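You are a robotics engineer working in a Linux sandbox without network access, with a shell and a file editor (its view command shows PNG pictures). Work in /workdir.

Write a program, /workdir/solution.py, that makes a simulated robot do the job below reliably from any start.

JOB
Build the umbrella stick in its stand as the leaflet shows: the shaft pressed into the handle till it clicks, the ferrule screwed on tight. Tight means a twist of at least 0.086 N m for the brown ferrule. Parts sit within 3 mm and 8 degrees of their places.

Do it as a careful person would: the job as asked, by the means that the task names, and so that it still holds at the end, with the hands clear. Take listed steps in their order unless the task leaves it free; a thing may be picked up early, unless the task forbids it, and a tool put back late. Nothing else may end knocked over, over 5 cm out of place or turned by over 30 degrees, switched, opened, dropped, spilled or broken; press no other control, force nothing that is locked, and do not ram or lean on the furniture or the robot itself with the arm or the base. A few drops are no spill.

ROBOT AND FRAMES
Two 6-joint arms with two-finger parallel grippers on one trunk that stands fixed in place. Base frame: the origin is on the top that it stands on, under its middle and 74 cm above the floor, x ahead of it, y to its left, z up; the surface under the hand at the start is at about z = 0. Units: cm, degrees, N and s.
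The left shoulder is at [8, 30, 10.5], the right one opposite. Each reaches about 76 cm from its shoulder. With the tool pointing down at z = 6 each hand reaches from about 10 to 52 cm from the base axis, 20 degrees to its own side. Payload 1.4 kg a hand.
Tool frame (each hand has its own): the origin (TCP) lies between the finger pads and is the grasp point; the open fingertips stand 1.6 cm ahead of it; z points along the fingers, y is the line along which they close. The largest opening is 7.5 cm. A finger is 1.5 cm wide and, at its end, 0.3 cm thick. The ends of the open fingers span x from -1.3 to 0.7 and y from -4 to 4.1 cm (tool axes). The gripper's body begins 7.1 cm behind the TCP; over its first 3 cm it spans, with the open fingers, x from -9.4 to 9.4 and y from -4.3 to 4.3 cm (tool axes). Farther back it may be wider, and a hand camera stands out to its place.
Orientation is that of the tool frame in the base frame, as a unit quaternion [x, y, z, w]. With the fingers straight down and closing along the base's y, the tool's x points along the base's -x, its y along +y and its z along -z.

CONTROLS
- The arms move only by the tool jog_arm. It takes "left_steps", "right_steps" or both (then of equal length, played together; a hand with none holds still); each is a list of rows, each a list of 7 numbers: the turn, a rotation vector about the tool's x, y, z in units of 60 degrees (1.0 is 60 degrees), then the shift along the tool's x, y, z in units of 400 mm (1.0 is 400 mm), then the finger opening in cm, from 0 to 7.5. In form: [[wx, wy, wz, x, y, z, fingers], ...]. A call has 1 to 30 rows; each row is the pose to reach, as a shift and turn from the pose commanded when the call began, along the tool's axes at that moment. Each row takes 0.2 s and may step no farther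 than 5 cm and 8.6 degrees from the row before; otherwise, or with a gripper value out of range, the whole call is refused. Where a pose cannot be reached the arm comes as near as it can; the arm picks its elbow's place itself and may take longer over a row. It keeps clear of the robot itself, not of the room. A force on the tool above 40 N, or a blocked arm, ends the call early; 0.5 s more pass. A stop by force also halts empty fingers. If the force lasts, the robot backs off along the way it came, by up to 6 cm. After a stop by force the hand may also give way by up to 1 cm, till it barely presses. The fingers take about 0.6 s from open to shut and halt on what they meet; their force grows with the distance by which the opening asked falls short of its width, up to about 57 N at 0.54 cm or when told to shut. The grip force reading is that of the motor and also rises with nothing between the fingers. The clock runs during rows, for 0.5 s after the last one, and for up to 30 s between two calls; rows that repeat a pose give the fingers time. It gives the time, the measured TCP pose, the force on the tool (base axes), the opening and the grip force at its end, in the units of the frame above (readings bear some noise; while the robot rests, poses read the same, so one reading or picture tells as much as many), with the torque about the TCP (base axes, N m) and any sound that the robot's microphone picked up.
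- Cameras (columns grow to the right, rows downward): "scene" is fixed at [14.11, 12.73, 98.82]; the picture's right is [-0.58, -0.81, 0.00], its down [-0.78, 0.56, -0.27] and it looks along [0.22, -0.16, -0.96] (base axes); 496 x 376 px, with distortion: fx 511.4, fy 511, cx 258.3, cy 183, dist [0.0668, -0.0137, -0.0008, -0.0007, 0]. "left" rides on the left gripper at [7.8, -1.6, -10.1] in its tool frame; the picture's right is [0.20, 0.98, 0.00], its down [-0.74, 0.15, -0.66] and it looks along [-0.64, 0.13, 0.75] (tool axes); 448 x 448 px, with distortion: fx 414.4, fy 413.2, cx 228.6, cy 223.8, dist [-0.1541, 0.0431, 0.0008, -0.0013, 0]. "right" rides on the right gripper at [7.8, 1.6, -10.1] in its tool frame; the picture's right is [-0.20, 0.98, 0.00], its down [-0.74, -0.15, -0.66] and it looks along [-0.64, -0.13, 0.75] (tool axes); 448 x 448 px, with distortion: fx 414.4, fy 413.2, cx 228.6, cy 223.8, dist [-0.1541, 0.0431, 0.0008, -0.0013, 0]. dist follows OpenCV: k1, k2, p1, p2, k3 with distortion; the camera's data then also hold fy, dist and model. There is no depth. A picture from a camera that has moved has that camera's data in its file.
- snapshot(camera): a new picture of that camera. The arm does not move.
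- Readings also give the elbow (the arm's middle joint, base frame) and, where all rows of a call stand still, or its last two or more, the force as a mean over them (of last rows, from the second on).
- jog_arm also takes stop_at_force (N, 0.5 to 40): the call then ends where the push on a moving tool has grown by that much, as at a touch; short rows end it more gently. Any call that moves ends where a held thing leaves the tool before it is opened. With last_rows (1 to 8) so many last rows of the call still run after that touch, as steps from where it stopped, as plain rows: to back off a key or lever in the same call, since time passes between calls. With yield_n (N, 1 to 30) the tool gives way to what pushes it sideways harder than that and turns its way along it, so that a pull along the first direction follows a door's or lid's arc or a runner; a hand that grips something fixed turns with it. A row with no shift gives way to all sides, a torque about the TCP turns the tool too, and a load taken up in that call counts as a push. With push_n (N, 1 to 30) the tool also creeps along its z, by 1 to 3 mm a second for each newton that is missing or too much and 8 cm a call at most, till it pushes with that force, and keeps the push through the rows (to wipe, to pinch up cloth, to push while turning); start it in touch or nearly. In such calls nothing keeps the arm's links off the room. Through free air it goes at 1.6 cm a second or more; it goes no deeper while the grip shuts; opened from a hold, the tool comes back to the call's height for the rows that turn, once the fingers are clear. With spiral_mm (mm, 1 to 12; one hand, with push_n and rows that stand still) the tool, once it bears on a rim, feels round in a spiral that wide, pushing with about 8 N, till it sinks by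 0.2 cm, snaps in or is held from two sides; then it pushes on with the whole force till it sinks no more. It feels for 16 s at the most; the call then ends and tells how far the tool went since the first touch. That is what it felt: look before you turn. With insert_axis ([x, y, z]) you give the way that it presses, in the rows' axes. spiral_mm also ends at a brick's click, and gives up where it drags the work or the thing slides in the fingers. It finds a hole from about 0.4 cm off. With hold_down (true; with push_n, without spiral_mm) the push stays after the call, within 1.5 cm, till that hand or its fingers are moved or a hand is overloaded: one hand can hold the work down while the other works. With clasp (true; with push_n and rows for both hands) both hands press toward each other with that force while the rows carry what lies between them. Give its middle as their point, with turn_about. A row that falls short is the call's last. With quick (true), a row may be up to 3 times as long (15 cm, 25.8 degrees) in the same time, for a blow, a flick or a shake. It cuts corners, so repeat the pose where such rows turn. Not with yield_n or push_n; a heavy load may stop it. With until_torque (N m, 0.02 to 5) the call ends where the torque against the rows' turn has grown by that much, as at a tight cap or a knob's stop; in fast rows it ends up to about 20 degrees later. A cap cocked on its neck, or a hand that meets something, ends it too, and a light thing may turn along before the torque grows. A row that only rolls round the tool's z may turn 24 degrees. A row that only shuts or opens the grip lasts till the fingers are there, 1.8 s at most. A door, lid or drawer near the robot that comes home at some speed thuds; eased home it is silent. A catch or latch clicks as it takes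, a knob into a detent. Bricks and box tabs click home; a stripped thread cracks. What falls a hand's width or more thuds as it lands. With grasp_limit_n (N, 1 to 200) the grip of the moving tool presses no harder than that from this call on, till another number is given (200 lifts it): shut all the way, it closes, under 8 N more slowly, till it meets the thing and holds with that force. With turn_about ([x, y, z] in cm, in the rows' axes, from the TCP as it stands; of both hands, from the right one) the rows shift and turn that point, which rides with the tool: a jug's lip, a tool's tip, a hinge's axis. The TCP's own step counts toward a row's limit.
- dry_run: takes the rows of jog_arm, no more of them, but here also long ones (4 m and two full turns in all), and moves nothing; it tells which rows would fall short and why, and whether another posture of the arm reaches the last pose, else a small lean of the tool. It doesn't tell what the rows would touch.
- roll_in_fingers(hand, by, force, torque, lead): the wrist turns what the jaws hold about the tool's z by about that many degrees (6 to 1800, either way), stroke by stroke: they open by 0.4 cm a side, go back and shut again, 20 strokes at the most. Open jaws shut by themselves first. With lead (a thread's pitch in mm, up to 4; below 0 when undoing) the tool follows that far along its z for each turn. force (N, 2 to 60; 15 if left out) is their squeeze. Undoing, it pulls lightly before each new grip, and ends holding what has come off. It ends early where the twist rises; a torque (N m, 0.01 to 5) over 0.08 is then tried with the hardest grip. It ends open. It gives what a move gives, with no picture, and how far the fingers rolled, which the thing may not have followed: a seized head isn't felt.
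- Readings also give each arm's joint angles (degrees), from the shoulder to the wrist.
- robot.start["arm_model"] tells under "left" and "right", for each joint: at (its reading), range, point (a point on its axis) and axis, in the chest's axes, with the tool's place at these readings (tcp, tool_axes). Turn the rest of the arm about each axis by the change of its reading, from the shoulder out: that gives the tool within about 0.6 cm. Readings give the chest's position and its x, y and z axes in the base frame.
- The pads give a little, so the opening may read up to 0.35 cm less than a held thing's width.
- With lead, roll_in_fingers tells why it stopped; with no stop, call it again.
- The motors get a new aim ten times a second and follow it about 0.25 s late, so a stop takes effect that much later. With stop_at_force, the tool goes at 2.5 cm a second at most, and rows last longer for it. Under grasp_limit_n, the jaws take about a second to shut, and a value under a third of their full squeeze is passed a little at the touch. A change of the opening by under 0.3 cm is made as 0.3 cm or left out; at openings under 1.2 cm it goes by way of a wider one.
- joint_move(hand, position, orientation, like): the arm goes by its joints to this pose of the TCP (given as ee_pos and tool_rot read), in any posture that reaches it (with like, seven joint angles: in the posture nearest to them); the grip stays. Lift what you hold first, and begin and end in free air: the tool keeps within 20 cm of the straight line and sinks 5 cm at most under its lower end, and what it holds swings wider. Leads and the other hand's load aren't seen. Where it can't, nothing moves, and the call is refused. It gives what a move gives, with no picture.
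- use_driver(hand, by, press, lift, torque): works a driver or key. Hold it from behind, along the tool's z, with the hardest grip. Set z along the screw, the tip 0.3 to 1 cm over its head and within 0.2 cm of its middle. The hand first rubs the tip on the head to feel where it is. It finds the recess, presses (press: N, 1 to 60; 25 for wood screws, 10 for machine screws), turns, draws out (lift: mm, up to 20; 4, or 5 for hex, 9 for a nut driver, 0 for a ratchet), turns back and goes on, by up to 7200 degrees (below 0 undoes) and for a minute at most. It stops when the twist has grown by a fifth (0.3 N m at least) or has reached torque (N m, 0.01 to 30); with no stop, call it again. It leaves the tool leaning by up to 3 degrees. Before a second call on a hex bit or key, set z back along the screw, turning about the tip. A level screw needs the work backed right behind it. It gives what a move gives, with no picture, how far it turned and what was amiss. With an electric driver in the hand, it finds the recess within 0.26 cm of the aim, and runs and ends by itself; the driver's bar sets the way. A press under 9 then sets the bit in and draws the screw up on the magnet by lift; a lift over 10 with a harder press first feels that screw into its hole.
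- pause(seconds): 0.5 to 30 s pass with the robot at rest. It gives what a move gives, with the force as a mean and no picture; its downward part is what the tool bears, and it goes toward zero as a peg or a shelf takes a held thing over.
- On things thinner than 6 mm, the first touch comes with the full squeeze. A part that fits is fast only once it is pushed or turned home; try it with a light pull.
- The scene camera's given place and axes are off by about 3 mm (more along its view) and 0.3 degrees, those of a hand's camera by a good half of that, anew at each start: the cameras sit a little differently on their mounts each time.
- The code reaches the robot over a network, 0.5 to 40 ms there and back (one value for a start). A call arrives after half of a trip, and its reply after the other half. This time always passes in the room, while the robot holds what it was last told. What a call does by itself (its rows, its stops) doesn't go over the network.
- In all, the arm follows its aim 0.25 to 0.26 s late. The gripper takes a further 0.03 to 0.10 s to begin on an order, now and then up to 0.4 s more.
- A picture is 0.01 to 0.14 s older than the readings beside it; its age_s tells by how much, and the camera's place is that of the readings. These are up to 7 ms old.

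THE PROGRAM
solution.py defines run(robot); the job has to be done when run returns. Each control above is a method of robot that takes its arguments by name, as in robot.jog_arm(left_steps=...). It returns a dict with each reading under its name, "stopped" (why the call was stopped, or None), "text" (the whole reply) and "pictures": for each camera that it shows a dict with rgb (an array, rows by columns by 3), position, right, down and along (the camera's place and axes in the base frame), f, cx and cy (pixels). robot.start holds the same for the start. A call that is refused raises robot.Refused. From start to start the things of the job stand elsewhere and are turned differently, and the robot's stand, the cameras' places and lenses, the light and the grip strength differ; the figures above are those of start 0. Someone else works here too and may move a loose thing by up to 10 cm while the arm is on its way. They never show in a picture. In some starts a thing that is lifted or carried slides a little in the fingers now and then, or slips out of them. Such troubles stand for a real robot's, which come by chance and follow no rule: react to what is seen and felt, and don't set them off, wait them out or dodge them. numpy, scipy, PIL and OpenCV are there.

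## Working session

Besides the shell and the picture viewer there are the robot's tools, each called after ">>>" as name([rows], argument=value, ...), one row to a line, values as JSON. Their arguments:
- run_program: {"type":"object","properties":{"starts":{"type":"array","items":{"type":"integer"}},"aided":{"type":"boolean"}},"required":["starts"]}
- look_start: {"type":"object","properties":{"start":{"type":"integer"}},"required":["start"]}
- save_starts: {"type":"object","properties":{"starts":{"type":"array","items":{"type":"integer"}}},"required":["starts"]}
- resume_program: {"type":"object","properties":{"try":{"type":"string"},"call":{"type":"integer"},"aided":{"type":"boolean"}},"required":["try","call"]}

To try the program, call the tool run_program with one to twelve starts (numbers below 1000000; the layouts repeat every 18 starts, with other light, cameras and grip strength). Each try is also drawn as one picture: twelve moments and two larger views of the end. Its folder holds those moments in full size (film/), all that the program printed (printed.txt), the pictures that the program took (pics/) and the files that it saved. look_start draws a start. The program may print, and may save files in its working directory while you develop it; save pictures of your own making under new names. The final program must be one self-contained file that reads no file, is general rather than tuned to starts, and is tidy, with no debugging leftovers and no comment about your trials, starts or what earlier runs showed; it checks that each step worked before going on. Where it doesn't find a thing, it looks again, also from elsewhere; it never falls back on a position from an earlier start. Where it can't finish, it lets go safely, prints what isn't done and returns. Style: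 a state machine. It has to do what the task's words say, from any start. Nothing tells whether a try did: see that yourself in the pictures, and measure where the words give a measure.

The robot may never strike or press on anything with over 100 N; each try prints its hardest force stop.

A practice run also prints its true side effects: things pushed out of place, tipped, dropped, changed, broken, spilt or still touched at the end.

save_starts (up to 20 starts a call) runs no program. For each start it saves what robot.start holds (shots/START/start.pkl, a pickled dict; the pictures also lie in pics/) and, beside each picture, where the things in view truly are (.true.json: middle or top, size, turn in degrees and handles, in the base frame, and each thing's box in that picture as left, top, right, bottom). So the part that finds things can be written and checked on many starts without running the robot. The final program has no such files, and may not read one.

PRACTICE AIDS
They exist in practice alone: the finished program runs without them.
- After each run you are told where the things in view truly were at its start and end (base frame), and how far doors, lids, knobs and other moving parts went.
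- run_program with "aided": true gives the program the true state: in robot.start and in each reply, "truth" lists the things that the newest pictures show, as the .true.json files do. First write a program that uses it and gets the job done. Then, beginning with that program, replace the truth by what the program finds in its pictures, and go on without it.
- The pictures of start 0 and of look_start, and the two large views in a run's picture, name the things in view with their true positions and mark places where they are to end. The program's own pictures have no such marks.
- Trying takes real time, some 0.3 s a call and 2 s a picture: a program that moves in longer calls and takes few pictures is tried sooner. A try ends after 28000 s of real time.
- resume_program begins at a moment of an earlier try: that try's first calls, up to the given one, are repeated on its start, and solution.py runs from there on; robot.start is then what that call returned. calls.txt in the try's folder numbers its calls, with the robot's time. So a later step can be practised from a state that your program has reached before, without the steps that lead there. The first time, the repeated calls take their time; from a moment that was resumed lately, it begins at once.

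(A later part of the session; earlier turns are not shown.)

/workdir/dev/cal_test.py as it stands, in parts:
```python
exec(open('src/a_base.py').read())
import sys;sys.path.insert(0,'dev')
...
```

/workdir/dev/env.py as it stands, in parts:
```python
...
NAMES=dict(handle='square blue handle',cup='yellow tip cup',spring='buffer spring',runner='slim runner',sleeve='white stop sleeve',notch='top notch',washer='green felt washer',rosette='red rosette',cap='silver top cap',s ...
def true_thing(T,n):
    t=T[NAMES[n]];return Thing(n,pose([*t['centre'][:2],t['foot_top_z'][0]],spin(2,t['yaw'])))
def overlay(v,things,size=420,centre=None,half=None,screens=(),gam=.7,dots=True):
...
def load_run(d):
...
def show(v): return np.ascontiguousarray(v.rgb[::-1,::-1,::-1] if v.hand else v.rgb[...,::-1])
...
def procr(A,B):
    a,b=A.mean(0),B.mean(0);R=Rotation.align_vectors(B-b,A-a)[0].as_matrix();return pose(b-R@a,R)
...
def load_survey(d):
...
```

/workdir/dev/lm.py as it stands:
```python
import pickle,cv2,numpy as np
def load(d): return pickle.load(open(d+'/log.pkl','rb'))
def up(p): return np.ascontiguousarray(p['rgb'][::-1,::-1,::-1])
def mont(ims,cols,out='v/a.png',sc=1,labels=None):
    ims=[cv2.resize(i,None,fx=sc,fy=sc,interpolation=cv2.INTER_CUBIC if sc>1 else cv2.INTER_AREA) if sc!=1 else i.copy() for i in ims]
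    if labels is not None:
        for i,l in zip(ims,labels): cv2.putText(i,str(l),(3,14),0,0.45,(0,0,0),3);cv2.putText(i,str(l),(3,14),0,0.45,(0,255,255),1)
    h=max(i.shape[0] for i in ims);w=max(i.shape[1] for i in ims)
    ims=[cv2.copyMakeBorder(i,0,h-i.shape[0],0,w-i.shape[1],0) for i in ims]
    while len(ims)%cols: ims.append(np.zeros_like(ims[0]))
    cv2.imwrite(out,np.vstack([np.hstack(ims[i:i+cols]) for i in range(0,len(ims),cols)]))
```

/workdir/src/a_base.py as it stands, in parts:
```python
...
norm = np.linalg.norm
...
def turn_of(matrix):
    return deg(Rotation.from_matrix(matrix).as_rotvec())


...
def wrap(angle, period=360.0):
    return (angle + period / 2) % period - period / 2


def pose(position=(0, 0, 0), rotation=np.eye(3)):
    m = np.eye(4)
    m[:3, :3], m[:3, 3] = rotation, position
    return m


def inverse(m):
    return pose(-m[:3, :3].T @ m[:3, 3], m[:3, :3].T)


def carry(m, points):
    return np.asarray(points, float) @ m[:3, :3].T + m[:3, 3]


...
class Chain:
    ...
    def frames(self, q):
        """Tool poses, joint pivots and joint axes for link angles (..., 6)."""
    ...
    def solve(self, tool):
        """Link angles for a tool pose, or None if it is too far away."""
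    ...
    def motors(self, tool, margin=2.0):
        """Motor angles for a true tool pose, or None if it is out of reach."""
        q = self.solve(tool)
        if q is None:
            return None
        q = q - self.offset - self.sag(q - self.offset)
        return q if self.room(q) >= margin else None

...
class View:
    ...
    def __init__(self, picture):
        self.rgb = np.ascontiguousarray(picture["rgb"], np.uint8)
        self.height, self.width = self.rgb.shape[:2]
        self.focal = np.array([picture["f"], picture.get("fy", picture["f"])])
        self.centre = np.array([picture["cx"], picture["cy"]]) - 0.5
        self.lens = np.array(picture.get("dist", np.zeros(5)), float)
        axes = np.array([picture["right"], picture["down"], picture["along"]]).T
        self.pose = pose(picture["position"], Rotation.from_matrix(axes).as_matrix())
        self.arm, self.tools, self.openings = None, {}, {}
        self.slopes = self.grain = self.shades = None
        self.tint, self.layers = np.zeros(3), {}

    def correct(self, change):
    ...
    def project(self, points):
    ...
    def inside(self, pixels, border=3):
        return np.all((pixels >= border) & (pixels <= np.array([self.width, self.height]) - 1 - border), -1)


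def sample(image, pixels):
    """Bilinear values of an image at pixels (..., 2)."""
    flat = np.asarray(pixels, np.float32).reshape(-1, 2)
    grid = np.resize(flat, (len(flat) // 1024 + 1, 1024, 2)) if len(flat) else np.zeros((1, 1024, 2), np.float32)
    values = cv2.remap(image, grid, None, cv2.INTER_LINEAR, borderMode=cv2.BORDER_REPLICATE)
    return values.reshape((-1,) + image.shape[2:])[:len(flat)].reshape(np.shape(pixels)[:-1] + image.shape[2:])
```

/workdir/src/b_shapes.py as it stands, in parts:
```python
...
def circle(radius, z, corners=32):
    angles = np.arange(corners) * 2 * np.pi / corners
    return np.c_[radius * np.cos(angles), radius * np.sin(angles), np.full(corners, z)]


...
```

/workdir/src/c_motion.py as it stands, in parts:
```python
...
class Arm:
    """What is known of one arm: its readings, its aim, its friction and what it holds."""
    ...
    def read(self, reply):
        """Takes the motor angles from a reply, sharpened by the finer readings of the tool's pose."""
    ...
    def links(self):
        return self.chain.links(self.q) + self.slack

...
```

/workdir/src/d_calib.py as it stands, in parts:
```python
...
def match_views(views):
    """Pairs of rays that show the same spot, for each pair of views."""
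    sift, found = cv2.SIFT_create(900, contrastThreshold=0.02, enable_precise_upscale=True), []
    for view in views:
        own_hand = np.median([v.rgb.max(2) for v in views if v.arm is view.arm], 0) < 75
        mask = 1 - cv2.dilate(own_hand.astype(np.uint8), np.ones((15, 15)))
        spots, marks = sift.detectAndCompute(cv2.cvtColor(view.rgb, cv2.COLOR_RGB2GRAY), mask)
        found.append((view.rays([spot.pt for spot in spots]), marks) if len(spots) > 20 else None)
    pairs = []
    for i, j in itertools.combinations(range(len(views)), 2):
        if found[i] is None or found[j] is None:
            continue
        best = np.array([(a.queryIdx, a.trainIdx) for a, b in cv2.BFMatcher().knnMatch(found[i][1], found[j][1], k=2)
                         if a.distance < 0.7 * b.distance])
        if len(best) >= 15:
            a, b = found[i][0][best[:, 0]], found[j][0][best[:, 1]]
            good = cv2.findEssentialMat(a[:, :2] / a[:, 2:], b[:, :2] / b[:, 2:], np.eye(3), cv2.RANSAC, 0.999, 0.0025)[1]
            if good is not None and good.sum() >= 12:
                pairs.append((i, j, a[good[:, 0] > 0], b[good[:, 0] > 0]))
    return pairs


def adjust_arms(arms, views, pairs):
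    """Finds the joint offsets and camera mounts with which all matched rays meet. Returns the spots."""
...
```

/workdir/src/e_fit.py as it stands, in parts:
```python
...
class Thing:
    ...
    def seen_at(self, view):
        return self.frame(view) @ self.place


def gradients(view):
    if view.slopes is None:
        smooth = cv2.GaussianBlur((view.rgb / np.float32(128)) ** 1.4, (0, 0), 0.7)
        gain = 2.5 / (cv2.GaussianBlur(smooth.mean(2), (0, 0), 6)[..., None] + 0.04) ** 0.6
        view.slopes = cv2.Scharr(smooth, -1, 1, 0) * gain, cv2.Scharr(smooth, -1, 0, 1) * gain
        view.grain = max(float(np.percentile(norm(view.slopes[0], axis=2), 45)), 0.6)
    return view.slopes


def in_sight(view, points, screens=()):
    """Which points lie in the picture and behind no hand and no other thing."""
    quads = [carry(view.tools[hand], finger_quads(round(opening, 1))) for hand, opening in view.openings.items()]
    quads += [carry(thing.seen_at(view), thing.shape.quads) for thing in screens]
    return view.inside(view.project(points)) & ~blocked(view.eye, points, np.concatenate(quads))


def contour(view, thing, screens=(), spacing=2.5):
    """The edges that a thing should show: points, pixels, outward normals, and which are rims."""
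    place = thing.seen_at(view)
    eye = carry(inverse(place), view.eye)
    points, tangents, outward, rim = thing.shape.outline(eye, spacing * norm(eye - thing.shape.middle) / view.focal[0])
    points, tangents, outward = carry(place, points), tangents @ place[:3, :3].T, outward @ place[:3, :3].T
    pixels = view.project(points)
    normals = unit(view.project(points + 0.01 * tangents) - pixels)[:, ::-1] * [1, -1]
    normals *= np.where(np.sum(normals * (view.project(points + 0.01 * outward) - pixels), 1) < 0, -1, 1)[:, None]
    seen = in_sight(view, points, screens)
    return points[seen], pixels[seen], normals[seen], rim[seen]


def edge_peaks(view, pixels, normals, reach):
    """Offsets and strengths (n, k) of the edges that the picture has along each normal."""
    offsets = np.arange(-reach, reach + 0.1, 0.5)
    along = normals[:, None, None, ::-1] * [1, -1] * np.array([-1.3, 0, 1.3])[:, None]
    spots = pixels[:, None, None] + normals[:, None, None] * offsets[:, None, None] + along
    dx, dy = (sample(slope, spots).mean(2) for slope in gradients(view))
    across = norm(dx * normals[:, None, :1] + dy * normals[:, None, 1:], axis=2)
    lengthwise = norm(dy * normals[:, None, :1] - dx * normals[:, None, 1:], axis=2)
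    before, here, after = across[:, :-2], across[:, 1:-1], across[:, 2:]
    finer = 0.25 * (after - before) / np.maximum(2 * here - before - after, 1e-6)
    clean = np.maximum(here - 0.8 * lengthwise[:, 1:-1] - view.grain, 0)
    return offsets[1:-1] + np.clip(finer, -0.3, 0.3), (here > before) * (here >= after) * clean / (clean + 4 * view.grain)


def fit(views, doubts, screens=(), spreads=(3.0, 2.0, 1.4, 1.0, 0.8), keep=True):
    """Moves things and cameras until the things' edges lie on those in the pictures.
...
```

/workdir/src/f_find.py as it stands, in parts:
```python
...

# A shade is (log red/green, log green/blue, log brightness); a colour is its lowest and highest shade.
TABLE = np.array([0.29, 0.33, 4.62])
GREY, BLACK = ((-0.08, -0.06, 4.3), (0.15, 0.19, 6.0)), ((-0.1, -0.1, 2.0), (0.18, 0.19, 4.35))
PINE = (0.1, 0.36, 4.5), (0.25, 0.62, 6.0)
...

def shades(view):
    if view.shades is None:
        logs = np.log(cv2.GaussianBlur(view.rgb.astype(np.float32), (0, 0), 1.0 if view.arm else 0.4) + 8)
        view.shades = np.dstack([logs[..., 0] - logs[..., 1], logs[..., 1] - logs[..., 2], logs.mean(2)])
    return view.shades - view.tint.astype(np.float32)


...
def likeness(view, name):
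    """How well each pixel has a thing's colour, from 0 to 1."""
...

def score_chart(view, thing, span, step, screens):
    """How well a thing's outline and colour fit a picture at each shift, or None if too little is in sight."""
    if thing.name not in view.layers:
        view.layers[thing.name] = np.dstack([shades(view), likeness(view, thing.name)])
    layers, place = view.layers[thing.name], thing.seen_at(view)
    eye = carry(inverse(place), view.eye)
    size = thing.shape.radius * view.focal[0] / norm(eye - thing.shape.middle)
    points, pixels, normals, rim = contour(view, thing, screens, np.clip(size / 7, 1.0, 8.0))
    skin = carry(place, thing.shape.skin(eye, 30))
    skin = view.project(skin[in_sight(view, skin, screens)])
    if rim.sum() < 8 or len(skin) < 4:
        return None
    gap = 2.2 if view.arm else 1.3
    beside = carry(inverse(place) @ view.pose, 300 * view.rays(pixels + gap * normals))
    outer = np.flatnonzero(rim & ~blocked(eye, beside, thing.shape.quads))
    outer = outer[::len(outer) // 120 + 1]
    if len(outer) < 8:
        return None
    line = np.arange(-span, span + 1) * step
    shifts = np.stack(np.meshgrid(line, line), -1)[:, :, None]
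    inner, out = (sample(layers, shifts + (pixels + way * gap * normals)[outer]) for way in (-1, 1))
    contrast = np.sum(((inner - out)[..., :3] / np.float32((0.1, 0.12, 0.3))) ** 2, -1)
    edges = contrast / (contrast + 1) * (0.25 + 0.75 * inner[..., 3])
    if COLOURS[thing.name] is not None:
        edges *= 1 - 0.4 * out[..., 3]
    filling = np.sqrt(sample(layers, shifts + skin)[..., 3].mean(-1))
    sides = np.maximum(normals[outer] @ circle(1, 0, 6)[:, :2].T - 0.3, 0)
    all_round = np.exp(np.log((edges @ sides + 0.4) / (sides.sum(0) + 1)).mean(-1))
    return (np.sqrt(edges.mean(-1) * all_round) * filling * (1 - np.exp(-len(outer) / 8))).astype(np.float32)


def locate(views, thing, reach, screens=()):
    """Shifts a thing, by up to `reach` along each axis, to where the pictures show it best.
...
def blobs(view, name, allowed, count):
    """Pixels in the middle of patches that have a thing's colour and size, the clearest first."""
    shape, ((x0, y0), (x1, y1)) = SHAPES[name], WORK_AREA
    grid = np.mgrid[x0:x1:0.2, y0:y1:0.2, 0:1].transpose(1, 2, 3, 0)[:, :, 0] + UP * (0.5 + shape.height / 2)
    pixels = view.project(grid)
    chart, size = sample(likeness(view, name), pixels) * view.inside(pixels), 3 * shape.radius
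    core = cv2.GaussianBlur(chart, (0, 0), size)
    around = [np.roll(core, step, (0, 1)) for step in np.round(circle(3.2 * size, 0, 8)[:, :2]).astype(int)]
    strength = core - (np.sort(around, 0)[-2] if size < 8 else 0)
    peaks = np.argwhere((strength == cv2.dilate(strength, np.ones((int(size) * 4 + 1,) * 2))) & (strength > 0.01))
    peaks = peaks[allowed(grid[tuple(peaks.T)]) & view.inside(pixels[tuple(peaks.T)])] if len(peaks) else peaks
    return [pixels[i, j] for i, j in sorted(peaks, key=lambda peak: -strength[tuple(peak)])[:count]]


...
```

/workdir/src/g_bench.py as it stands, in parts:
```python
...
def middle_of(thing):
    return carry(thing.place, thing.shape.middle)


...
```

```bash
cd /workdir && python3 - <<'E'
s=open('src/a_base.py').read()
s=s.replace('''        self.slopes = self.grain = self.shades = None
        self.tint, self.layers = np.zeros(3), {}
''','''        self.tint = np.zeros(3)
''')
open('src/a_base.py','w').write(s)
s=open('src/e_fit.py').read()
a=s.index("def gradients");b=s.index("def in_sight")
s=s[:a]+'''@functools.lru_cache(6)
def gradients(view):
    """A picture's slopes to the right and downward, and how large they are from grain alone."""
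    smooth = cv2.GaussianBlur((view.rgb / np.float32(128)) ** 1.4, (0, 0), 0.7)
    gain = 2.5 / (cv2.GaussianBlur(smooth.mean(2), (0, 0), 6)[..., None] + 0.04) ** 0.6
    dx, dy = cv2.Scharr(smooth, -1, 1, 0) * gain, cv2.Scharr(smooth, -1, 0, 1) * gain
    return dx, dy, max(float(np.percentile(norm(dx[::2, ::2], axis=2), 45)), 0.6)


'''+s[b:]
s=s.replace("    dx, dy = (sample(slope, spots).mean(2) for slope in gradients(view))","    *slopes, grain = gradients(view)\n    dx, dy = (sample(slope, spots).mean(2) for slope in slopes)").replace("view.grain","grain")
open('src/e_fit.py','w').write(s)
s=open('src/f_find.py').read()
a=s.index("def shades");b=s.index("def score_chart")
s=s[:a]+'''@functools.lru_cache(6)
def shades(view):
    logs = np.log(cv2.GaussianBlur(view.rgb.astype(np.float32), (0, 0), 1.0 if view.arm else 0.4) + 8)
    return np.dstack([logs[..., 0] - logs[..., 1], logs[..., 1] - logs[..., 2], logs.mean(2)])


def table_tint(views):
    """A camera's colour cast, from the wood of the table."""
    grid = np.mgrid[8:48, -22:25, 0:1].reshape(3, -1).T
    wood = np.vstack([sample(shades(view), view.project(grid[in_sight(view, grid)])) for view in views])
    wood = wood[wood[:, 0] > np.percentile(wood[:, 0], 40)]
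    return np.clip(np.median(wood, 0) - TABLE, [-0.12, -0.12, -0.3], [0.12, 0.12, 0.3])


@functools.lru_cache(8)
def layers(view, name):
    """A picture's shades, and as a fourth layer how well each pixel has a thing's colour, from 0 to 1."""
    image = shades(view) - view.tint.astype(np.float32)
    beyond = [np.sum((np.maximum(np.maximum(low - image, image - high), 0) / np.float32([0.06, 0.07, 0.25])) ** 2, 2)
              for low, high in np.float32(COLOURS[name])]
    return np.dstack([image, 1 / (1 + np.min(beyond, 0)) ** 2])


'''+s[b:]
s=s.replace('''    if thing.name not in view.layers:
        view.layers[thing.name] = np.dstack([shades(view), likeness(view, thing.name)])
    layers, place = view.layers[thing.name], thing.seen_at(view)
''','''    place = thing.seen_at(view)
''')
s=s.replace("    line = np.arange(-span, span + 1) * step\n","    image, line = layers(view, thing.name), np.arange(-span, span + 1) * step\n").replace("sample(layers, ","sample(image, ")
s=s.replace("if COLOURS[thing.name] is not None:",'if thing.name != "shaft":').replace("sample(likeness(view, name), pixels) *","sample(layers(view, name), pixels)[..., 3] *")
a=s.index("GREY, BLACK");b=s.index("SURE =")
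s=s[:a]+'''GREY = [((-0.08, -0.06, 4.3), (0.15, 0.19, 6.0))]
BLACK = [((-0.1, -0.1, 2.0), (0.18, 0.19, 4.5)), ((0.1, 0.05, 2.0), (0.35, 0.34, 3.7))]
PINE = [((0.1, 0.36, 4.5), (0.25, 0.62, 6.0))]
COLOURS = {"stand": [((-0.08, -0.06, 4.5), (0.12, 0.14, 6.0))], "board": PINE, "holder": PINE,
           "handle": [((-0.8, -0.8, 3.0), (-0.15, -0.18, 5.4))], "shaft": [((-0.1, -0.1, 2.0), (0.4, 0.6, 6.0))],
           "cup": [((0.12, 0.75, 3.3), (0.42, 2.5, 5.4))], "spring": GREY, "runner": BLACK, "sleeve": GREY, "notch": BLACK,
           "washer": [((-0.8, 0.15, 3.2), (-0.12, 0.7, 5.2))], "rosette": [((0.7, -0.1, 3.3), (1.6, 0.4, 5.3))],
           "cap": GREY, "ferrule": [((0.45, 0.38, 3.0), (0.75, 0.85, 4.7))]}
'''+s[b:]
s=s.replace("a colour is its lowest and highest shade.","a colour is a list of ranges of shades.")
open('src/f_find.py','w').write(s)
s=open('src/d_calib.py').read()
s=s.replace("if found[i] is None or found[j] is None:","if found[i] is None or found[j] is None or norm(views[i].eye - views[j].eye) < 3:")
open('src/d_calib.py','w').write(s)
E
cat > /tmp/a.py <<'E'
exec(open('/workdir/dev/env.py').read())
for d in ('011_start14','011_start13'):
    b,V,X=load_survey(d);T=X['T']
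    N=[n for n in('handle','cup','washer','rosette','cap','sleeve','ferrule','spring')]
    M=procr(np.array([T[NAMES[n]]['centre'] for n in N]),np.array([middle_of(b.things[n]) for n in N]));print(d,turn_of(M[:3,:3]),M[:3,3])
    for v in b.views:
        o=[]
        for n in N+['runner']:
            t=true_thing(T,n);t.place=M@t.place;p=middle_of(t)
            if norm(p-v.eye)>36 or not in_sight(v,p+circle(1.5,0,6)).all() or T[NAMES[n]]['tilt']: continue
            sc=locate([v],t,(.7,.7,0))[0];t.place=M@true_thing(T,n).place if sc<.3 else t.place
            fit([v],{t:[.3,.3,1e-3,1e-3,1e-3,3]});e=(v.project(middle_of(t))-v.project(p))*norm(p-v.eye)/41.4
            o.append('%s(%.1f) %+.1f %+.1f'%(n[:3],sc,*e))
        if o: print(v.index,v.hand[0],v.motors.round(0),*o,sep=' | ')
E
python3 /tmp/a.py
```

```text
011_start14 [-0.38  0.6   0.17] [ 0.13 -0.26  0.4 ]
5 | l | [ 47.  22.  73.  73. 114.  10.] | han(0.5) +0.8 +0.0 | sle(0.5) +1.7 -0.4 | spr(0.7) +1.5 +1.7
7 | l | [ 52.  12.  84.  73. 101.  46.] | han(0.6) -0.1 +0.2
9 | l | [43. 26. 71. 83. 90.  2.] | han(0.1) +0.5 -2.4 | was(0.1) +4.3 +0.1 | sle(0.0) -2.1 +1.6
10 | l | [57. 15. 89. 51. 91.  3.] | was(0.8) -1.0 +0.1 | sle(0.8) -0.8 +0.1
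16 | r | [ 48.  14.  68.  75. 116.   5.] | han(0.6) -0.2 +0.5
20 | r | [50. 21. 81. 66. 90.  1.] | sle(0.8) +0.2 +0.7 | spr(0.8) -0.3 +2.2
21 | r | [ 32. -26. 126.  55.  93.   5.] | was(0.8) -0.4 +0.5 | cap(0.6) +0.1 -0.4
23 | r | [70. 47. 46. 62. 89.  5.] | ros(0.9) +0.8 +1.3
24 | l | [ 15. -13. 120.  72.  89.   2.] | ros(0.9) +1.0 -2.8
28 | r | [ 63. -21. 127.  75.  88.   6.] | cup(0.8) +0.6 -1.3 | fer(0.7) -0.1 -0.8 | run(0.7) +0.6 -0.1
29 | r | [ 60. -20. 127.  74.  89.  53.] | cup(0.9) +0.0 -1.4 | cap(0.7) -0.3 -0.1
30 | r | [ 66.  -4. 113.  71.  89.  53.] | cup(0.9) -0.1 -1.4 | fer(0.7) -0.7 -0.7
33 | l | [ 67.   7. 100.  72.  89.   1.] | run(0.6) -5.2 -3.1
011_start13 [-0.23  0.36 -0.62] [0.44 0.23 0.14]
7 | l | [ 54.  10.  77.  78. 106.  47.] | was(0.9) -0.5 +0.5 | fer(0.6) -0.8 +0.3 | spr(0.8) -0.1 +0.7
9 | l | [54. 24. 74. 82. 90.  1.] | cup(0.8) -0.4 -0.3 | was(0.9) -0.4 +0.5 | fer(0.7) -0.6 +0.6
18 | r | [ 52.  13.  83.  74. 101.  46.] | cup(0.7) +0.2 -0.8 | fer(0.6) -0.4 +0.3 | spr(0.8) +0.5 +0.4
20 | r | [53. 22. 77. 81. 90.  1.] | cup(0.7) +0.7 -0.5
21 | r | [65.  7. 99. 50. 92.  3.] | cup(0.6) +0.6 +0.9
22 | r | [ 31. -32. 120.  68.  91.   3.] | cap(0.8) -0.4 -0.7
23 | r | [69. 55. 27. 75. 91.  1.] | han(0.5) +0.9 +0.9
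24 | l | [  8.  -4. 111.  75.  89.   0.] | han(0.5) -0.7 -0.5
25 | l | [ 36. -10. 117.  74.  88.  -1.] | ros(0.9) -1.0 -0.4
26 | l | [ 37. -12. 119.  75.  89. -50.] | cup(0.8) -0.2 +0.5 | ros(0.9) -0.3 +0.3
27 | l | [69. 46. 39. 85. 88. -1.] | cap(0.8) +0.5 +1.3
29 | r | [ 9. 26. 79. 75. 91.  0.] | sle(0.8) -0.3 -1.1
30 | r | [ 8. 27. 78. 76. 91. 49.] | sle(0.8) -0.5 -1.3
31 | r | [42. 27. 78. 63. 91.  0.] | cup(0.5) +0.4 -0.6 | fer(0.6) -1.0 -0.1 | spr(0.8) +0.0 +0.7
```

```bash
cd /workdir && cat > /tmp/a.py <<'E'
exec(open('/workdir/dev/env.py').read())
for d in ('011_start14','011_start13'):
    s,V,X=load_run(d);A={h:Arm(h,s) for h in('left','right')}
    for v in V:
        if v.hand:
            a=A[v.hand];P=a.nominal.frames(v.motors)[0]@a.mount;D=inverse(P)@v.given
            if norm(D[:3,3])>.03 or v.index in(9,33): print(d,v.index,v.hand,D[:3,3],turn_of(D[:3,:3]),v.rec['pic'].get('age_s'),v.slack)
b,V,X=load_survey('011_start14');mont([show(V[i]) for i in (9,33,34,35)],4)
E
python3 /tmp/a.py; grep -n "snapshot" runs/011_start14/calls.txt | head -3; python3 - <<'E'
import pickle
L=pickle.load(open('/workdir/runs/007_start1/log.pkl','rb'))
print(type(L),len(L))
E
grep -n "snapshot" -A3 dev/t4.py | head -12
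```

```text
011_start14 1 left [-0.04  0.02 -0.05] [0.03 0.03 0.04] 0.049 [-0.18 -0.05 -0.04  0.06  0.08  0.1 ]
011_start14 2 left [-0.01  0.01 -0.06] [0.05 0.04 0.04] 0.03 [ 0.18 -0.05  0.04  0.06 -0.02 -0.1 ]
011_start14 3 left [ 0.03  0.06 -0.05] [ 0.03  0.07 -0.01] 0.046 [-0.18 -0.05  0.04 -0.06 -0.08 -0.1 ]
011_start14 4 left [ 0.01  0.05 -0.03] [ 0.06  0.05 -0.01] 0.039 [-0.18  0.05 -0.04  0.06  0.08 -0.1 ]
011_start14 5 left [-0.02  0.06 -0.01] [-0.07  0.06 -0.  ] 0.021 [ 0.18 -0.05 -0.04 -0.06 -0.08  0.1 ]
011_start14 6 left [-0.02  0.03 -0.04] [0.05 0.02 0.01] 0.029 [ 0.18  0.05 -0.04  0.06  0.08  0.1 ]
011_start14 7 left [ 0.03  0.03 -0.04] [ 0.04 -0.02 -0.01] 0.048 [-0.18 -0.05  0.04 -0.06 -0.08 -0.1 ]
011_start14 8 left [-0.04  0.05 -0.03] [0.01 0.05 0.08] 0.029 [ 0.18  0.05 -0.04  0.06  0.08  0.1 ]
011_start14 9 left [-0.05 -0.02 -0.03] [-0.04  0.02  0.03] 0.033 [ 0.18 -0.05  0.04 -0.06  0.08 -0.1 ]
011_start14 10 left [-0.05  0.01 -0.01] [-0.03  0.07  0.07] 0.032 [-0.18  0.05 -0.04  0.06 -0.08 -0.1 ]
011_start14 12 right [-0.04 -0.06 -0.04] [-0.03 -0.03 -0.02] 0.046 [-0.18 -0.05 -0.04  0.06  0.08  0.1 ]
011_start14 13 right [-0.05 -0.08 -0.07] [-0.02  0.02 -0.03] 0.05 [ 0.18 -0.05  0.04  0.06 -0.08 -0.1 ]
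011_start14 14 right [ 0.   -0.09 -0.08] [-0.04 -0.02  0.02] 0.046 [-0.18 -0.05  0.04 -0.06 -0.08 -0.1 ]
011_start14 15 right [-0.04 -0.05 -0.03] [-0.06  0.01 -0.01] 0.049 [-0.18  0.05 -0.04  0.06  0.08 -0.1 ]
011_start14 16 right [ 0.   -0.06 -0.04] [-0.04 -0.06  0.03] 0.053 [ 0.18  0.05 -0.04 -0.06 -0.08  0.1 ]
011_start14 17 right [-0.08 -0.05 -0.07] [-0.04  0.03  0.  ] 0.049 [ 0.18  0.05 -0.04  0.06  0.08 -0.1 ]
011_start14 18 right [-0.01 -0.05 -0.03] [-0.09  0.02 -0.01] 0.055 [-0.18 -0.05  0.04 -0.06 -0.08 -0.1 ]
011_start14 19 right [-0.06 -0.08 -0.08] [-0.05  0.   -0.07] 0.03 [ 0.18  0.05 -0.04  0.06  0.08  0.1 ]
011_start14 20 right [-0.03 -0.   -0.01] [ 0.03 -0.02  0.01] 0.034 [-0.18 -0.05  0.04 -0.06  0.08 -0.1 ]
011_start14 21 right [-0.03 -0.04 -0.03] [ 0.01  0.02 -0.  ] 0.042 [ 0.18  0.05 -0.04  0.06 -0.08 -0.1 ]
011_start14 22 right [-0.07 -0.04 -0.03] [ 0.04 -0.05 -0.02] 0.052 [-0.18 -0.05  0.04 -0.06  0.08  0.1 ]
011_start14 23 right [-0.07 -0.05 -0.03] [ 0.03 -0.05  0.02] 0.024 [-0.18 -0.05  0.04 -0.06  0.08 -0.1 ]
011_start14 25 right [ 0.03  0.07 -0.  ] [-0.16  0.03 -0.  ] 0.037 [-0.18 -0.05  0.04  0.06  0.08  0.1 ]
011_start14 26 right [ 0.07 -0.04 -0.06] [-0.07 -0.02  0.14] 0.032 [ 0.18 -0.05  0.04 -0.06 -0.08 -0.1 ]
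011_start14 27 right [ 0.    0.01 -0.03] [-0.02 -0.01  0.04] 0.053 [-0.18  0.05 -0.04  0.06  0.08  0.1 ]
011_start14 28 right [-0.05  0.   -0.03] [-0.03 -0.04  0.01] 0.048 [-0.18  0.05 -0.04 -0.06  0.08 -0.1 ]
011_start14 29 right [ 0.03  0.01 -0.01] [-0.01 -0.08  0.14] 0.037 [ 0.18 -0.05  0.04  0.06 -0.08 -0.1 ]
011_start14 30 right [ 0.05  0.02 -0.03] [-0.07 -0.01  0.04] 0.049 [-0.18 -0.05  0.04  0.06  0.08 -0.1 ]
011_start14 31 right [-0.1  -0.05 -0.1 ] [ 0.04  0.04 -0.02] 0.039 [-0.18 -0.05  0.04  0.06  0.08  0.1 ]
011_start14 32 left [-0.06  0.04  0.08] [0.03 0.04 0.14] 0.04 [-0.18 -0.05  0.04  0.06  0.08  0.1 ]
011_start14 33 left [-0.08  0.    0.02] [0.   0.09 0.07] 0.049 [ 0.18  0.05 -0.04 -0.06 -0.08 -0.1 ]
011_start14 34 left [-0.08  0.03  0.08] [ 0.   -0.02  0.07] 0.03 [-0.18 -0.05  0.04  0.06  0.08  0.1 ]
011_start14 35 left [-0.1   0.04  0.05] [0.05 0.05 0.13] 0.05 [ 0.13  0.05 -0.04  0.06  0.08  0.1 ]
011_start14 36 left [-0.1   0.04  0.05] [0.05 0.05 0.13] 0.048 [ 0.13  0.05 -0.04  0.06  0.08  0.1 ]
011_start13 1 left [-0.03  0.01 -0.02] [-0.05  0.02 -0.  ] 0.127 [-0.18 -0.05 -0.04  0.06  0.08  0.1 ]
011_start13 2 left [-0.    0.02 -0.04] [-0.03  0.01  0.01] 0.117 [ 0.18 -0.05  0.04  0.06 -0.08 -0.1 ]
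011_start13 3 left [-0.    0.04 -0.07] [-0.01  0.04  0.02] 0.112 [-0.18 -0.05  0.04 -0.06 -0.08 -0.1 ]
011_start13 4 left [-0.01  0.03 -0.04] [ 0.02  0.03 -0.  ] 0.114 [-0.18  0.05 -0.04  0.06  0.08 -0.1 ]
011_start13 5 left [-0.02  0.05 -0.  ] [ 0.   -0.    0.01] 0.126 [ 0.18  0.05 -0.04 -0.06 -0.08  0.1 ]
011_start13 8 left [-0.04  0.05  0.01] [-0.07  0.03  0.03] 0.112 [ 0.18  0.05 -0.04  0.06  0.08  0.1 ]
011_start13 9 left [-0.03  0.05  0.01] [-0.06  0.02 -0.04] 0.114 [-0.18 -0.05  0.04 -0.06  0.08 -0.1 ]
011_start13 10 left [-0.03  0.02  0.  ] [-0.1   0.03 -0.05] 0.132 [ 0.18  0.05 -0.04  0.06 -0.08 -0.1 ]
011_start13 11 left [-0.04  0.04  0.04] [-0.02  0.03 -0.  ] 0.13 [-0.18 -0.05  0.04  0.06  0.01 -0.1 ]
011_start13 12 right [-0.06 -0.03 -0.03] [ 0.05 -0.02  0.01] 0.122 [-0.18 -0.05 -0.04  0.06  0.08  0.1 ]
011_start13 13 right [-0.06 -0.04 -0.02] [-0.01 -0.    0.04] 0.135 [ 0.18 -0.05  0.04  0.06 -0.08 -0.1 ]
011_start13 14 right [-0.03 -0.03 -0.09] [ 0.02 -0.01 -0.04] 0.123 [-0.18 -0.05  0.04 -0.06 -0.08 -0.1 ]
011_start13 15 right [-0.03 -0.07 -0.03] [ 0.08 -0.01 -0.01] 0.125 [-0.18  0.05 -0.04  0.06  0.08 -0.1 ]
011_start13 16 right [-0.   -0.01 -0.05] [0.05 0.03 0.02] 0.128 [ 0.18  0.05 -0.04 -0.06 -0.08  0.1 ]
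011_start13 17 right [-0.07 -0.06 -0.02] [ 0.04 -0.02  0.02] 0.136 [ 0.18  0.05 -0.04  0.06  0.08 -0.1 ]
011_start13 18 right [-0.03 -0.02  0.  ] [ 0.04 -0.05  0.06] 0.125 [-0.18 -0.05  0.04 -0.06 -0.08 -0.1 ]
011_start13 19 right [-0.03 -0.05 -0.03] [0.09 0.01 0.  ] 0.127 [ 0.18  0.05 -0.04  0.06  0.08  0.1 ]
011_start13 20 right [-0.05  0.02  0.03] [ 0.08 -0.02  0.05] 0.129 [-0.18 -0.05  0.04 -0.06  0.08 -0.1 ]
011_start13 21 right [-0.06 -0.    0.02] [ 0.06 -0.    0.07] 0.111 [-0.18  0.05 -0.04  0.06 -0.08 -0.1 ]
011_start13 22 right [-0.02 -0.03  0.01] [ 0.02 -0.04  0.03] 0.126 [ 0.18  0.05 -0.04 -0.06  0.08 -0.01]
011_start13 23 right [-0.08  0.    0.02] [0.02 0.02 0.06] 0.128 [-0.18 -0.05  0.04 -0.06  0.08  0.1 ]
011_start13 25 left [-0.02  0.04  0.03] [-0.    0.01 -0.04] 0.126 [-0.18  0.05 -0.04  0.06  0.08  0.1 ]
011_start13 26 left [-0.01  0.09  0.07] [-0.11  0.    0.05] 0.112 [-0.18  0.05 -0.04 -0.06 -0.08  0.1 ]
011_start13 27 left [-0.07  0.08  0.05] [-0.04  0.06 -0.04] 0.121 [-0.18 -0.05  0.04 -0.06  0.08 -0.1 ]
011_start13 28 left [0.05 0.06 0.09] [-0.19 -0.02  0.06] 0.111 [-0.18  0.05 -0.04  0.06  0.08  0.1 ]
011_start13 29 right [-0.03  0.02  0.02] [-0.    0.02  0.01] 0.139 [-0.18 -0.05  0.04  0.06  0.08  0.1 ]
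011_start13 30 right [ 0.01 -0.04 -0.02] [-0.02 -0.16  0.14] 0.118 [ 0.18 -0.05  0.04 -0.06 -0.08 -0.1 ]
7:7 16.0 s snapshot
9:9 21.1 s snapshot
11:11 23.5 s snapshot
<class 'tuple'> 2
```

View /workdir/v/a.png

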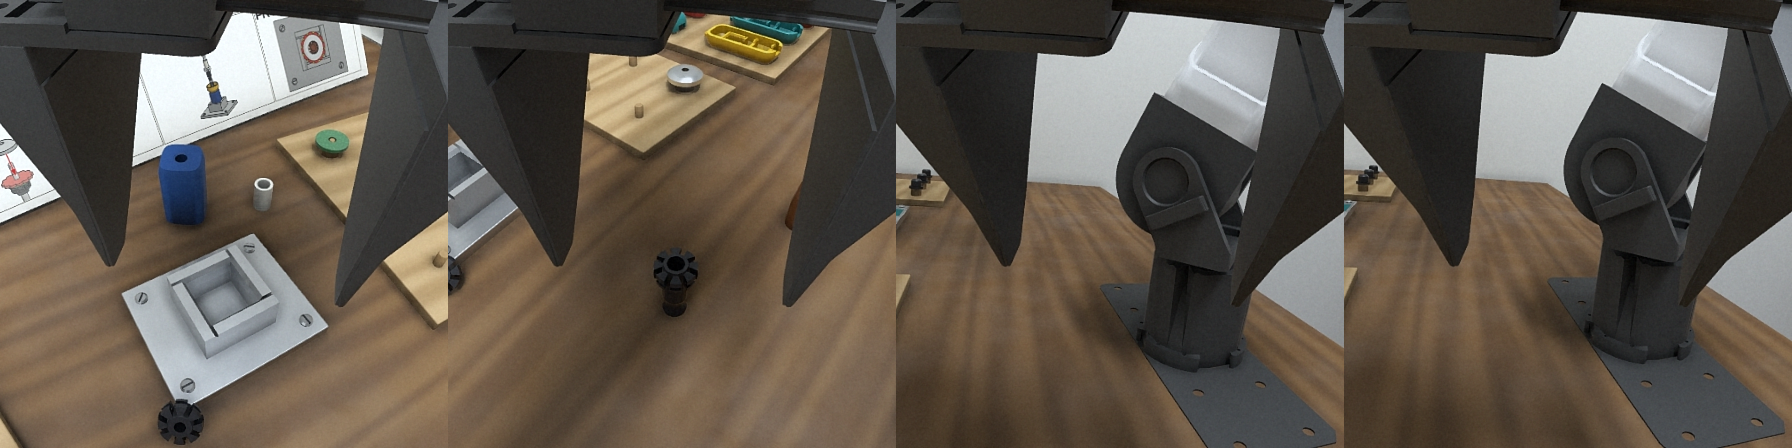

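```bash
cd /workdir && cat > /tmp/a.py <<'E'
exec(open('/workdir/dev/env.py').read())
d='011_start14';b,V,X=load_survey(d);T=X['T'];s=load_run(d)[0]
A={h:Arm(h,s) for h in('left','right')}
for h,a in A.items(): a.chain.offset,a.chain.base,a.chain.footing,a.mount=X['chains'][h]
N=['handle','cup','washer','rosette','cap','sleeve','ferrule','spring']
M=procr(np.array([T[NAMES[n]]['centre'] for n in N]),np.array([middle_of(b.things[n]) for n in N]))
th=[true_thing(T,n) for n in N+['runner']]
for t in th: t.place=M@t.place
th+=[b.things['stand']]+b.boards
ims=[]
for i in (9,33,10,24):
    v=V[i];a=A[v.hand];U=[t for t in th if v.inside(v.project(middle_of(t)),-40) and norm(middle_of(t)-v.eye)<45]
    ims.append(overlay(v,U,448,centre=carry(v.pose,[0,0,20]),half=224))
    L0=a.chain.solve(v.tools[v.hand]);print(i,'ba jitter',L0-a.chain.links(v.motors)-v.slack,v.slack)
mont(ims,4)
E
python3 /tmp/a.py
```

```text
9 ba jitter [ 1.89  0.05 -0.03 -0.1  -0.11  0.28] [ 0.18 -0.05  0.04 -0.06  0.08 -0.1 ]
33 ba jitter [ 0.  0. -0. -0.  0.  0.] [ 0.18  0.05 -0.04 -0.06 -0.08 -0.1 ]
10 ba jitter [-0.48 -0.03 -0.02 -0.01  0.1   0.01] [-0.18  0.05 -0.04  0.06 -0.08 -0.1 ]
24 ba jitter [-0. -0. -0.  0. -0. -0.] [-0.18 -0.05 -0.04  0.06  0.08 -0.1 ]
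```

View /workdir/v/a.png

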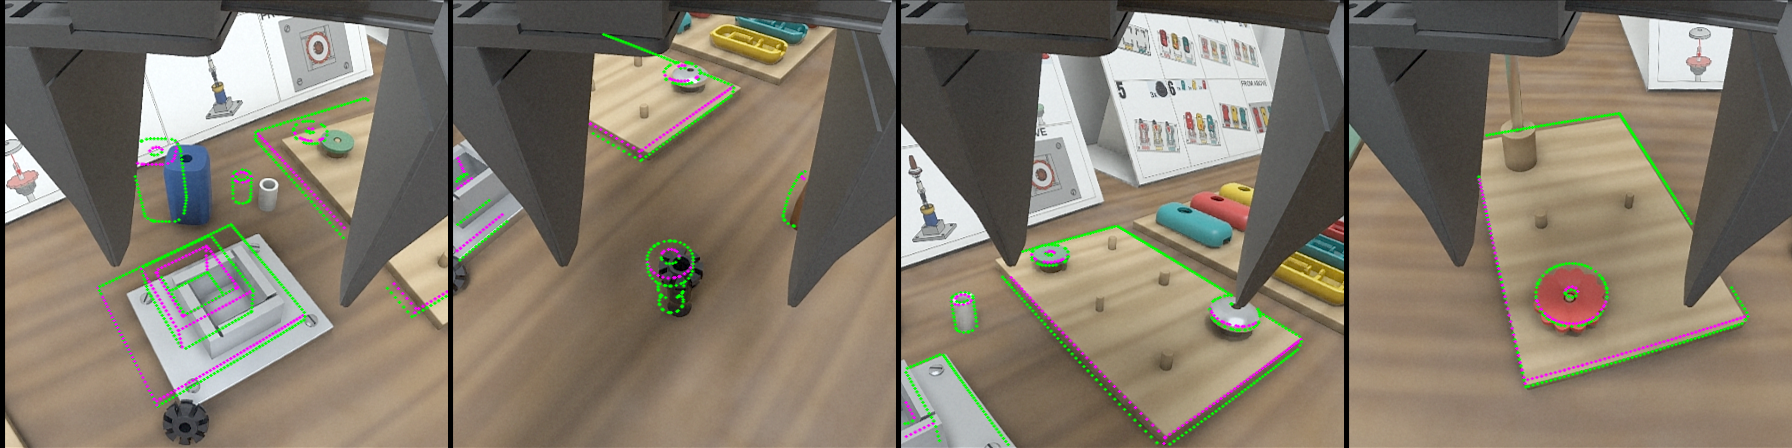

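```bash
cd /workdir && cat > /tmp/a.py <<'E'
exec(open('/workdir/dev/env.py').read())
d='011_start14';s,V,X=load_run(d);arms=[Arm(h,s) for h in('left','right')];A={a.hand:a for a in arms};H=[v for v in V if v.hand and v.tag=='cal']
for v in H: v.arm=A[v.hand]
pairs=[p for p in pickle.load(open(f'/tmp/{d}.allpairs','rb')) if p[1]<len(H)]
M0=[a.mount for a in arms]
def rep():
    J=np.array([wrap(v.arm.chain.solve(v.tools[v.hand])-v.arm.chain.links(v.motors)-v.slack) for v in H]);print('j1 jitter',J[:,0],'\n slack',np.array([v.slack[0] for v in H]));print([a.chain.offset for a in arms])
adjust_arms(arms,H,pairs);rep()
for i,j,a,b in pairs:
    if 8 in(i,j):
        a,b,base=a@H[i].pose[:3,:3].T,b@H[j].pose[:3,:3].T,H[j].eye-H[i].eye;ac=np.cross(a,b);ta,tb=np.cross(a,np.cross(b,base)),np.cross(b,np.cross(base,a))
        m=ac@base*414/np.sqrt((ta**2+tb**2).sum(1));dep=(np.cross(base,b)*ac).sum(1)/(ac**2).sum(1);P=H[i].eye+a*dep[:,None]
        print(i,j,len(a),'%.1f'%norm(base),'%.2f'%np.median(abs(m)),np.median(P,0),np.median(P@[-.866,0,.5]).round(2))
for a,m in zip(arms,M0): a.mount=m
adjust_arms(arms,H,[p for p in pairs if 8 not in p[:2]]);rep()
E
python3 /tmp/a.py
```

```text
j1 jitter [-0.14 -0.06  0.05 -0.05 -0.47 -0.18 -0.17 -0.32  1.88 -0.49 -0.06 -0.04 -0.08  0.05  0.15  0.04 -0.02  0.13  0.06  0.02 -0.32  0.  ] 
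 slack [-0.18  0.18 -0.18 -0.18  0.18  0.18 -0.18  0.18  0.18 -0.18  0.18 -0.18  0.18 -0.18 -0.18  0.18  0.18 -0.18  0.18 -0.18  0.18 -0.18]
[array([ 0.4 ,  0.6 , -1.07,  1.46,  0.76,  0.28]), array([ 0.15, -0.08, -0.09, -0.93,  0.31, -4.35])]
0 8 22 18.0 4.18 [ 57.71 -12.5   -3.63] -51.38
1 8 26 10.9 57.73 [30.91 16.25 25.3 ] -14.12
2 8 23 11.2 140.15 [28.65  3.73 28.01] -10.81
3 8 27 13.3 18.72 [48.94 -2.15 10.27] -39.38
4 8 50 2.1 0.13 [25.17  8.9  21.63] -10.98
5 8 40 9.6 27.85 [48.97 10.66 12.63] -36.09
6 8 20 9.4 1.51 [44.29  0.51  5.83] -35.51
7 8 41 6.9 19.32 [30.39  6.28 17.7 ] -17.84
8 9 17 7.7 7.25 [44.69 -3.06  6.75] -35.67
8 11 15 36.9 9.60 [50.27 -6.32  3.59] -41.95
8 13 12 13.9 225.01 [29.5   5.27 17.76] -16.67
8 14 17 10.4 14.02 [46.58 -3.73  6.88] -37.85
8 15 24 20.9 12.65 [48.91 -1.63  3.82] -40.76
8 17 12 15.1 6.87 [46.58 -4.18  4.47] -38.41
8 19 13 17.9 5.13 [48.09 10.77  3.29] -40.05
8 20 15 34.5 4.28 [49.96 -6.23  3.18] -41.68
j1 jitter [ 0.03 -0.04  0.02 -0.   -0.   -0.03 -0.02  0.04  0.   -0.02  0.02 -0.01 -0.06  0.03  0.11  0.04 -0.    0.11  0.05  0.03 -0.3   0.  ] 
 slack [-0.18  0.18 -0.18 -0.18  0.18  0.18 -0.18  0.18  0.18 -0.18  0.18 -0.18  0.18 -0.18 -0.18  0.18  0.18 -0.18  0.18 -0.18  0.18 -0.18]
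[array([-0.35,  0.48, -0.68,  1.31,  0.43,  0.4 ]), array([ 0.79,  0.22, -0.19, -0.95,  0.29, -4.3 ])]
```

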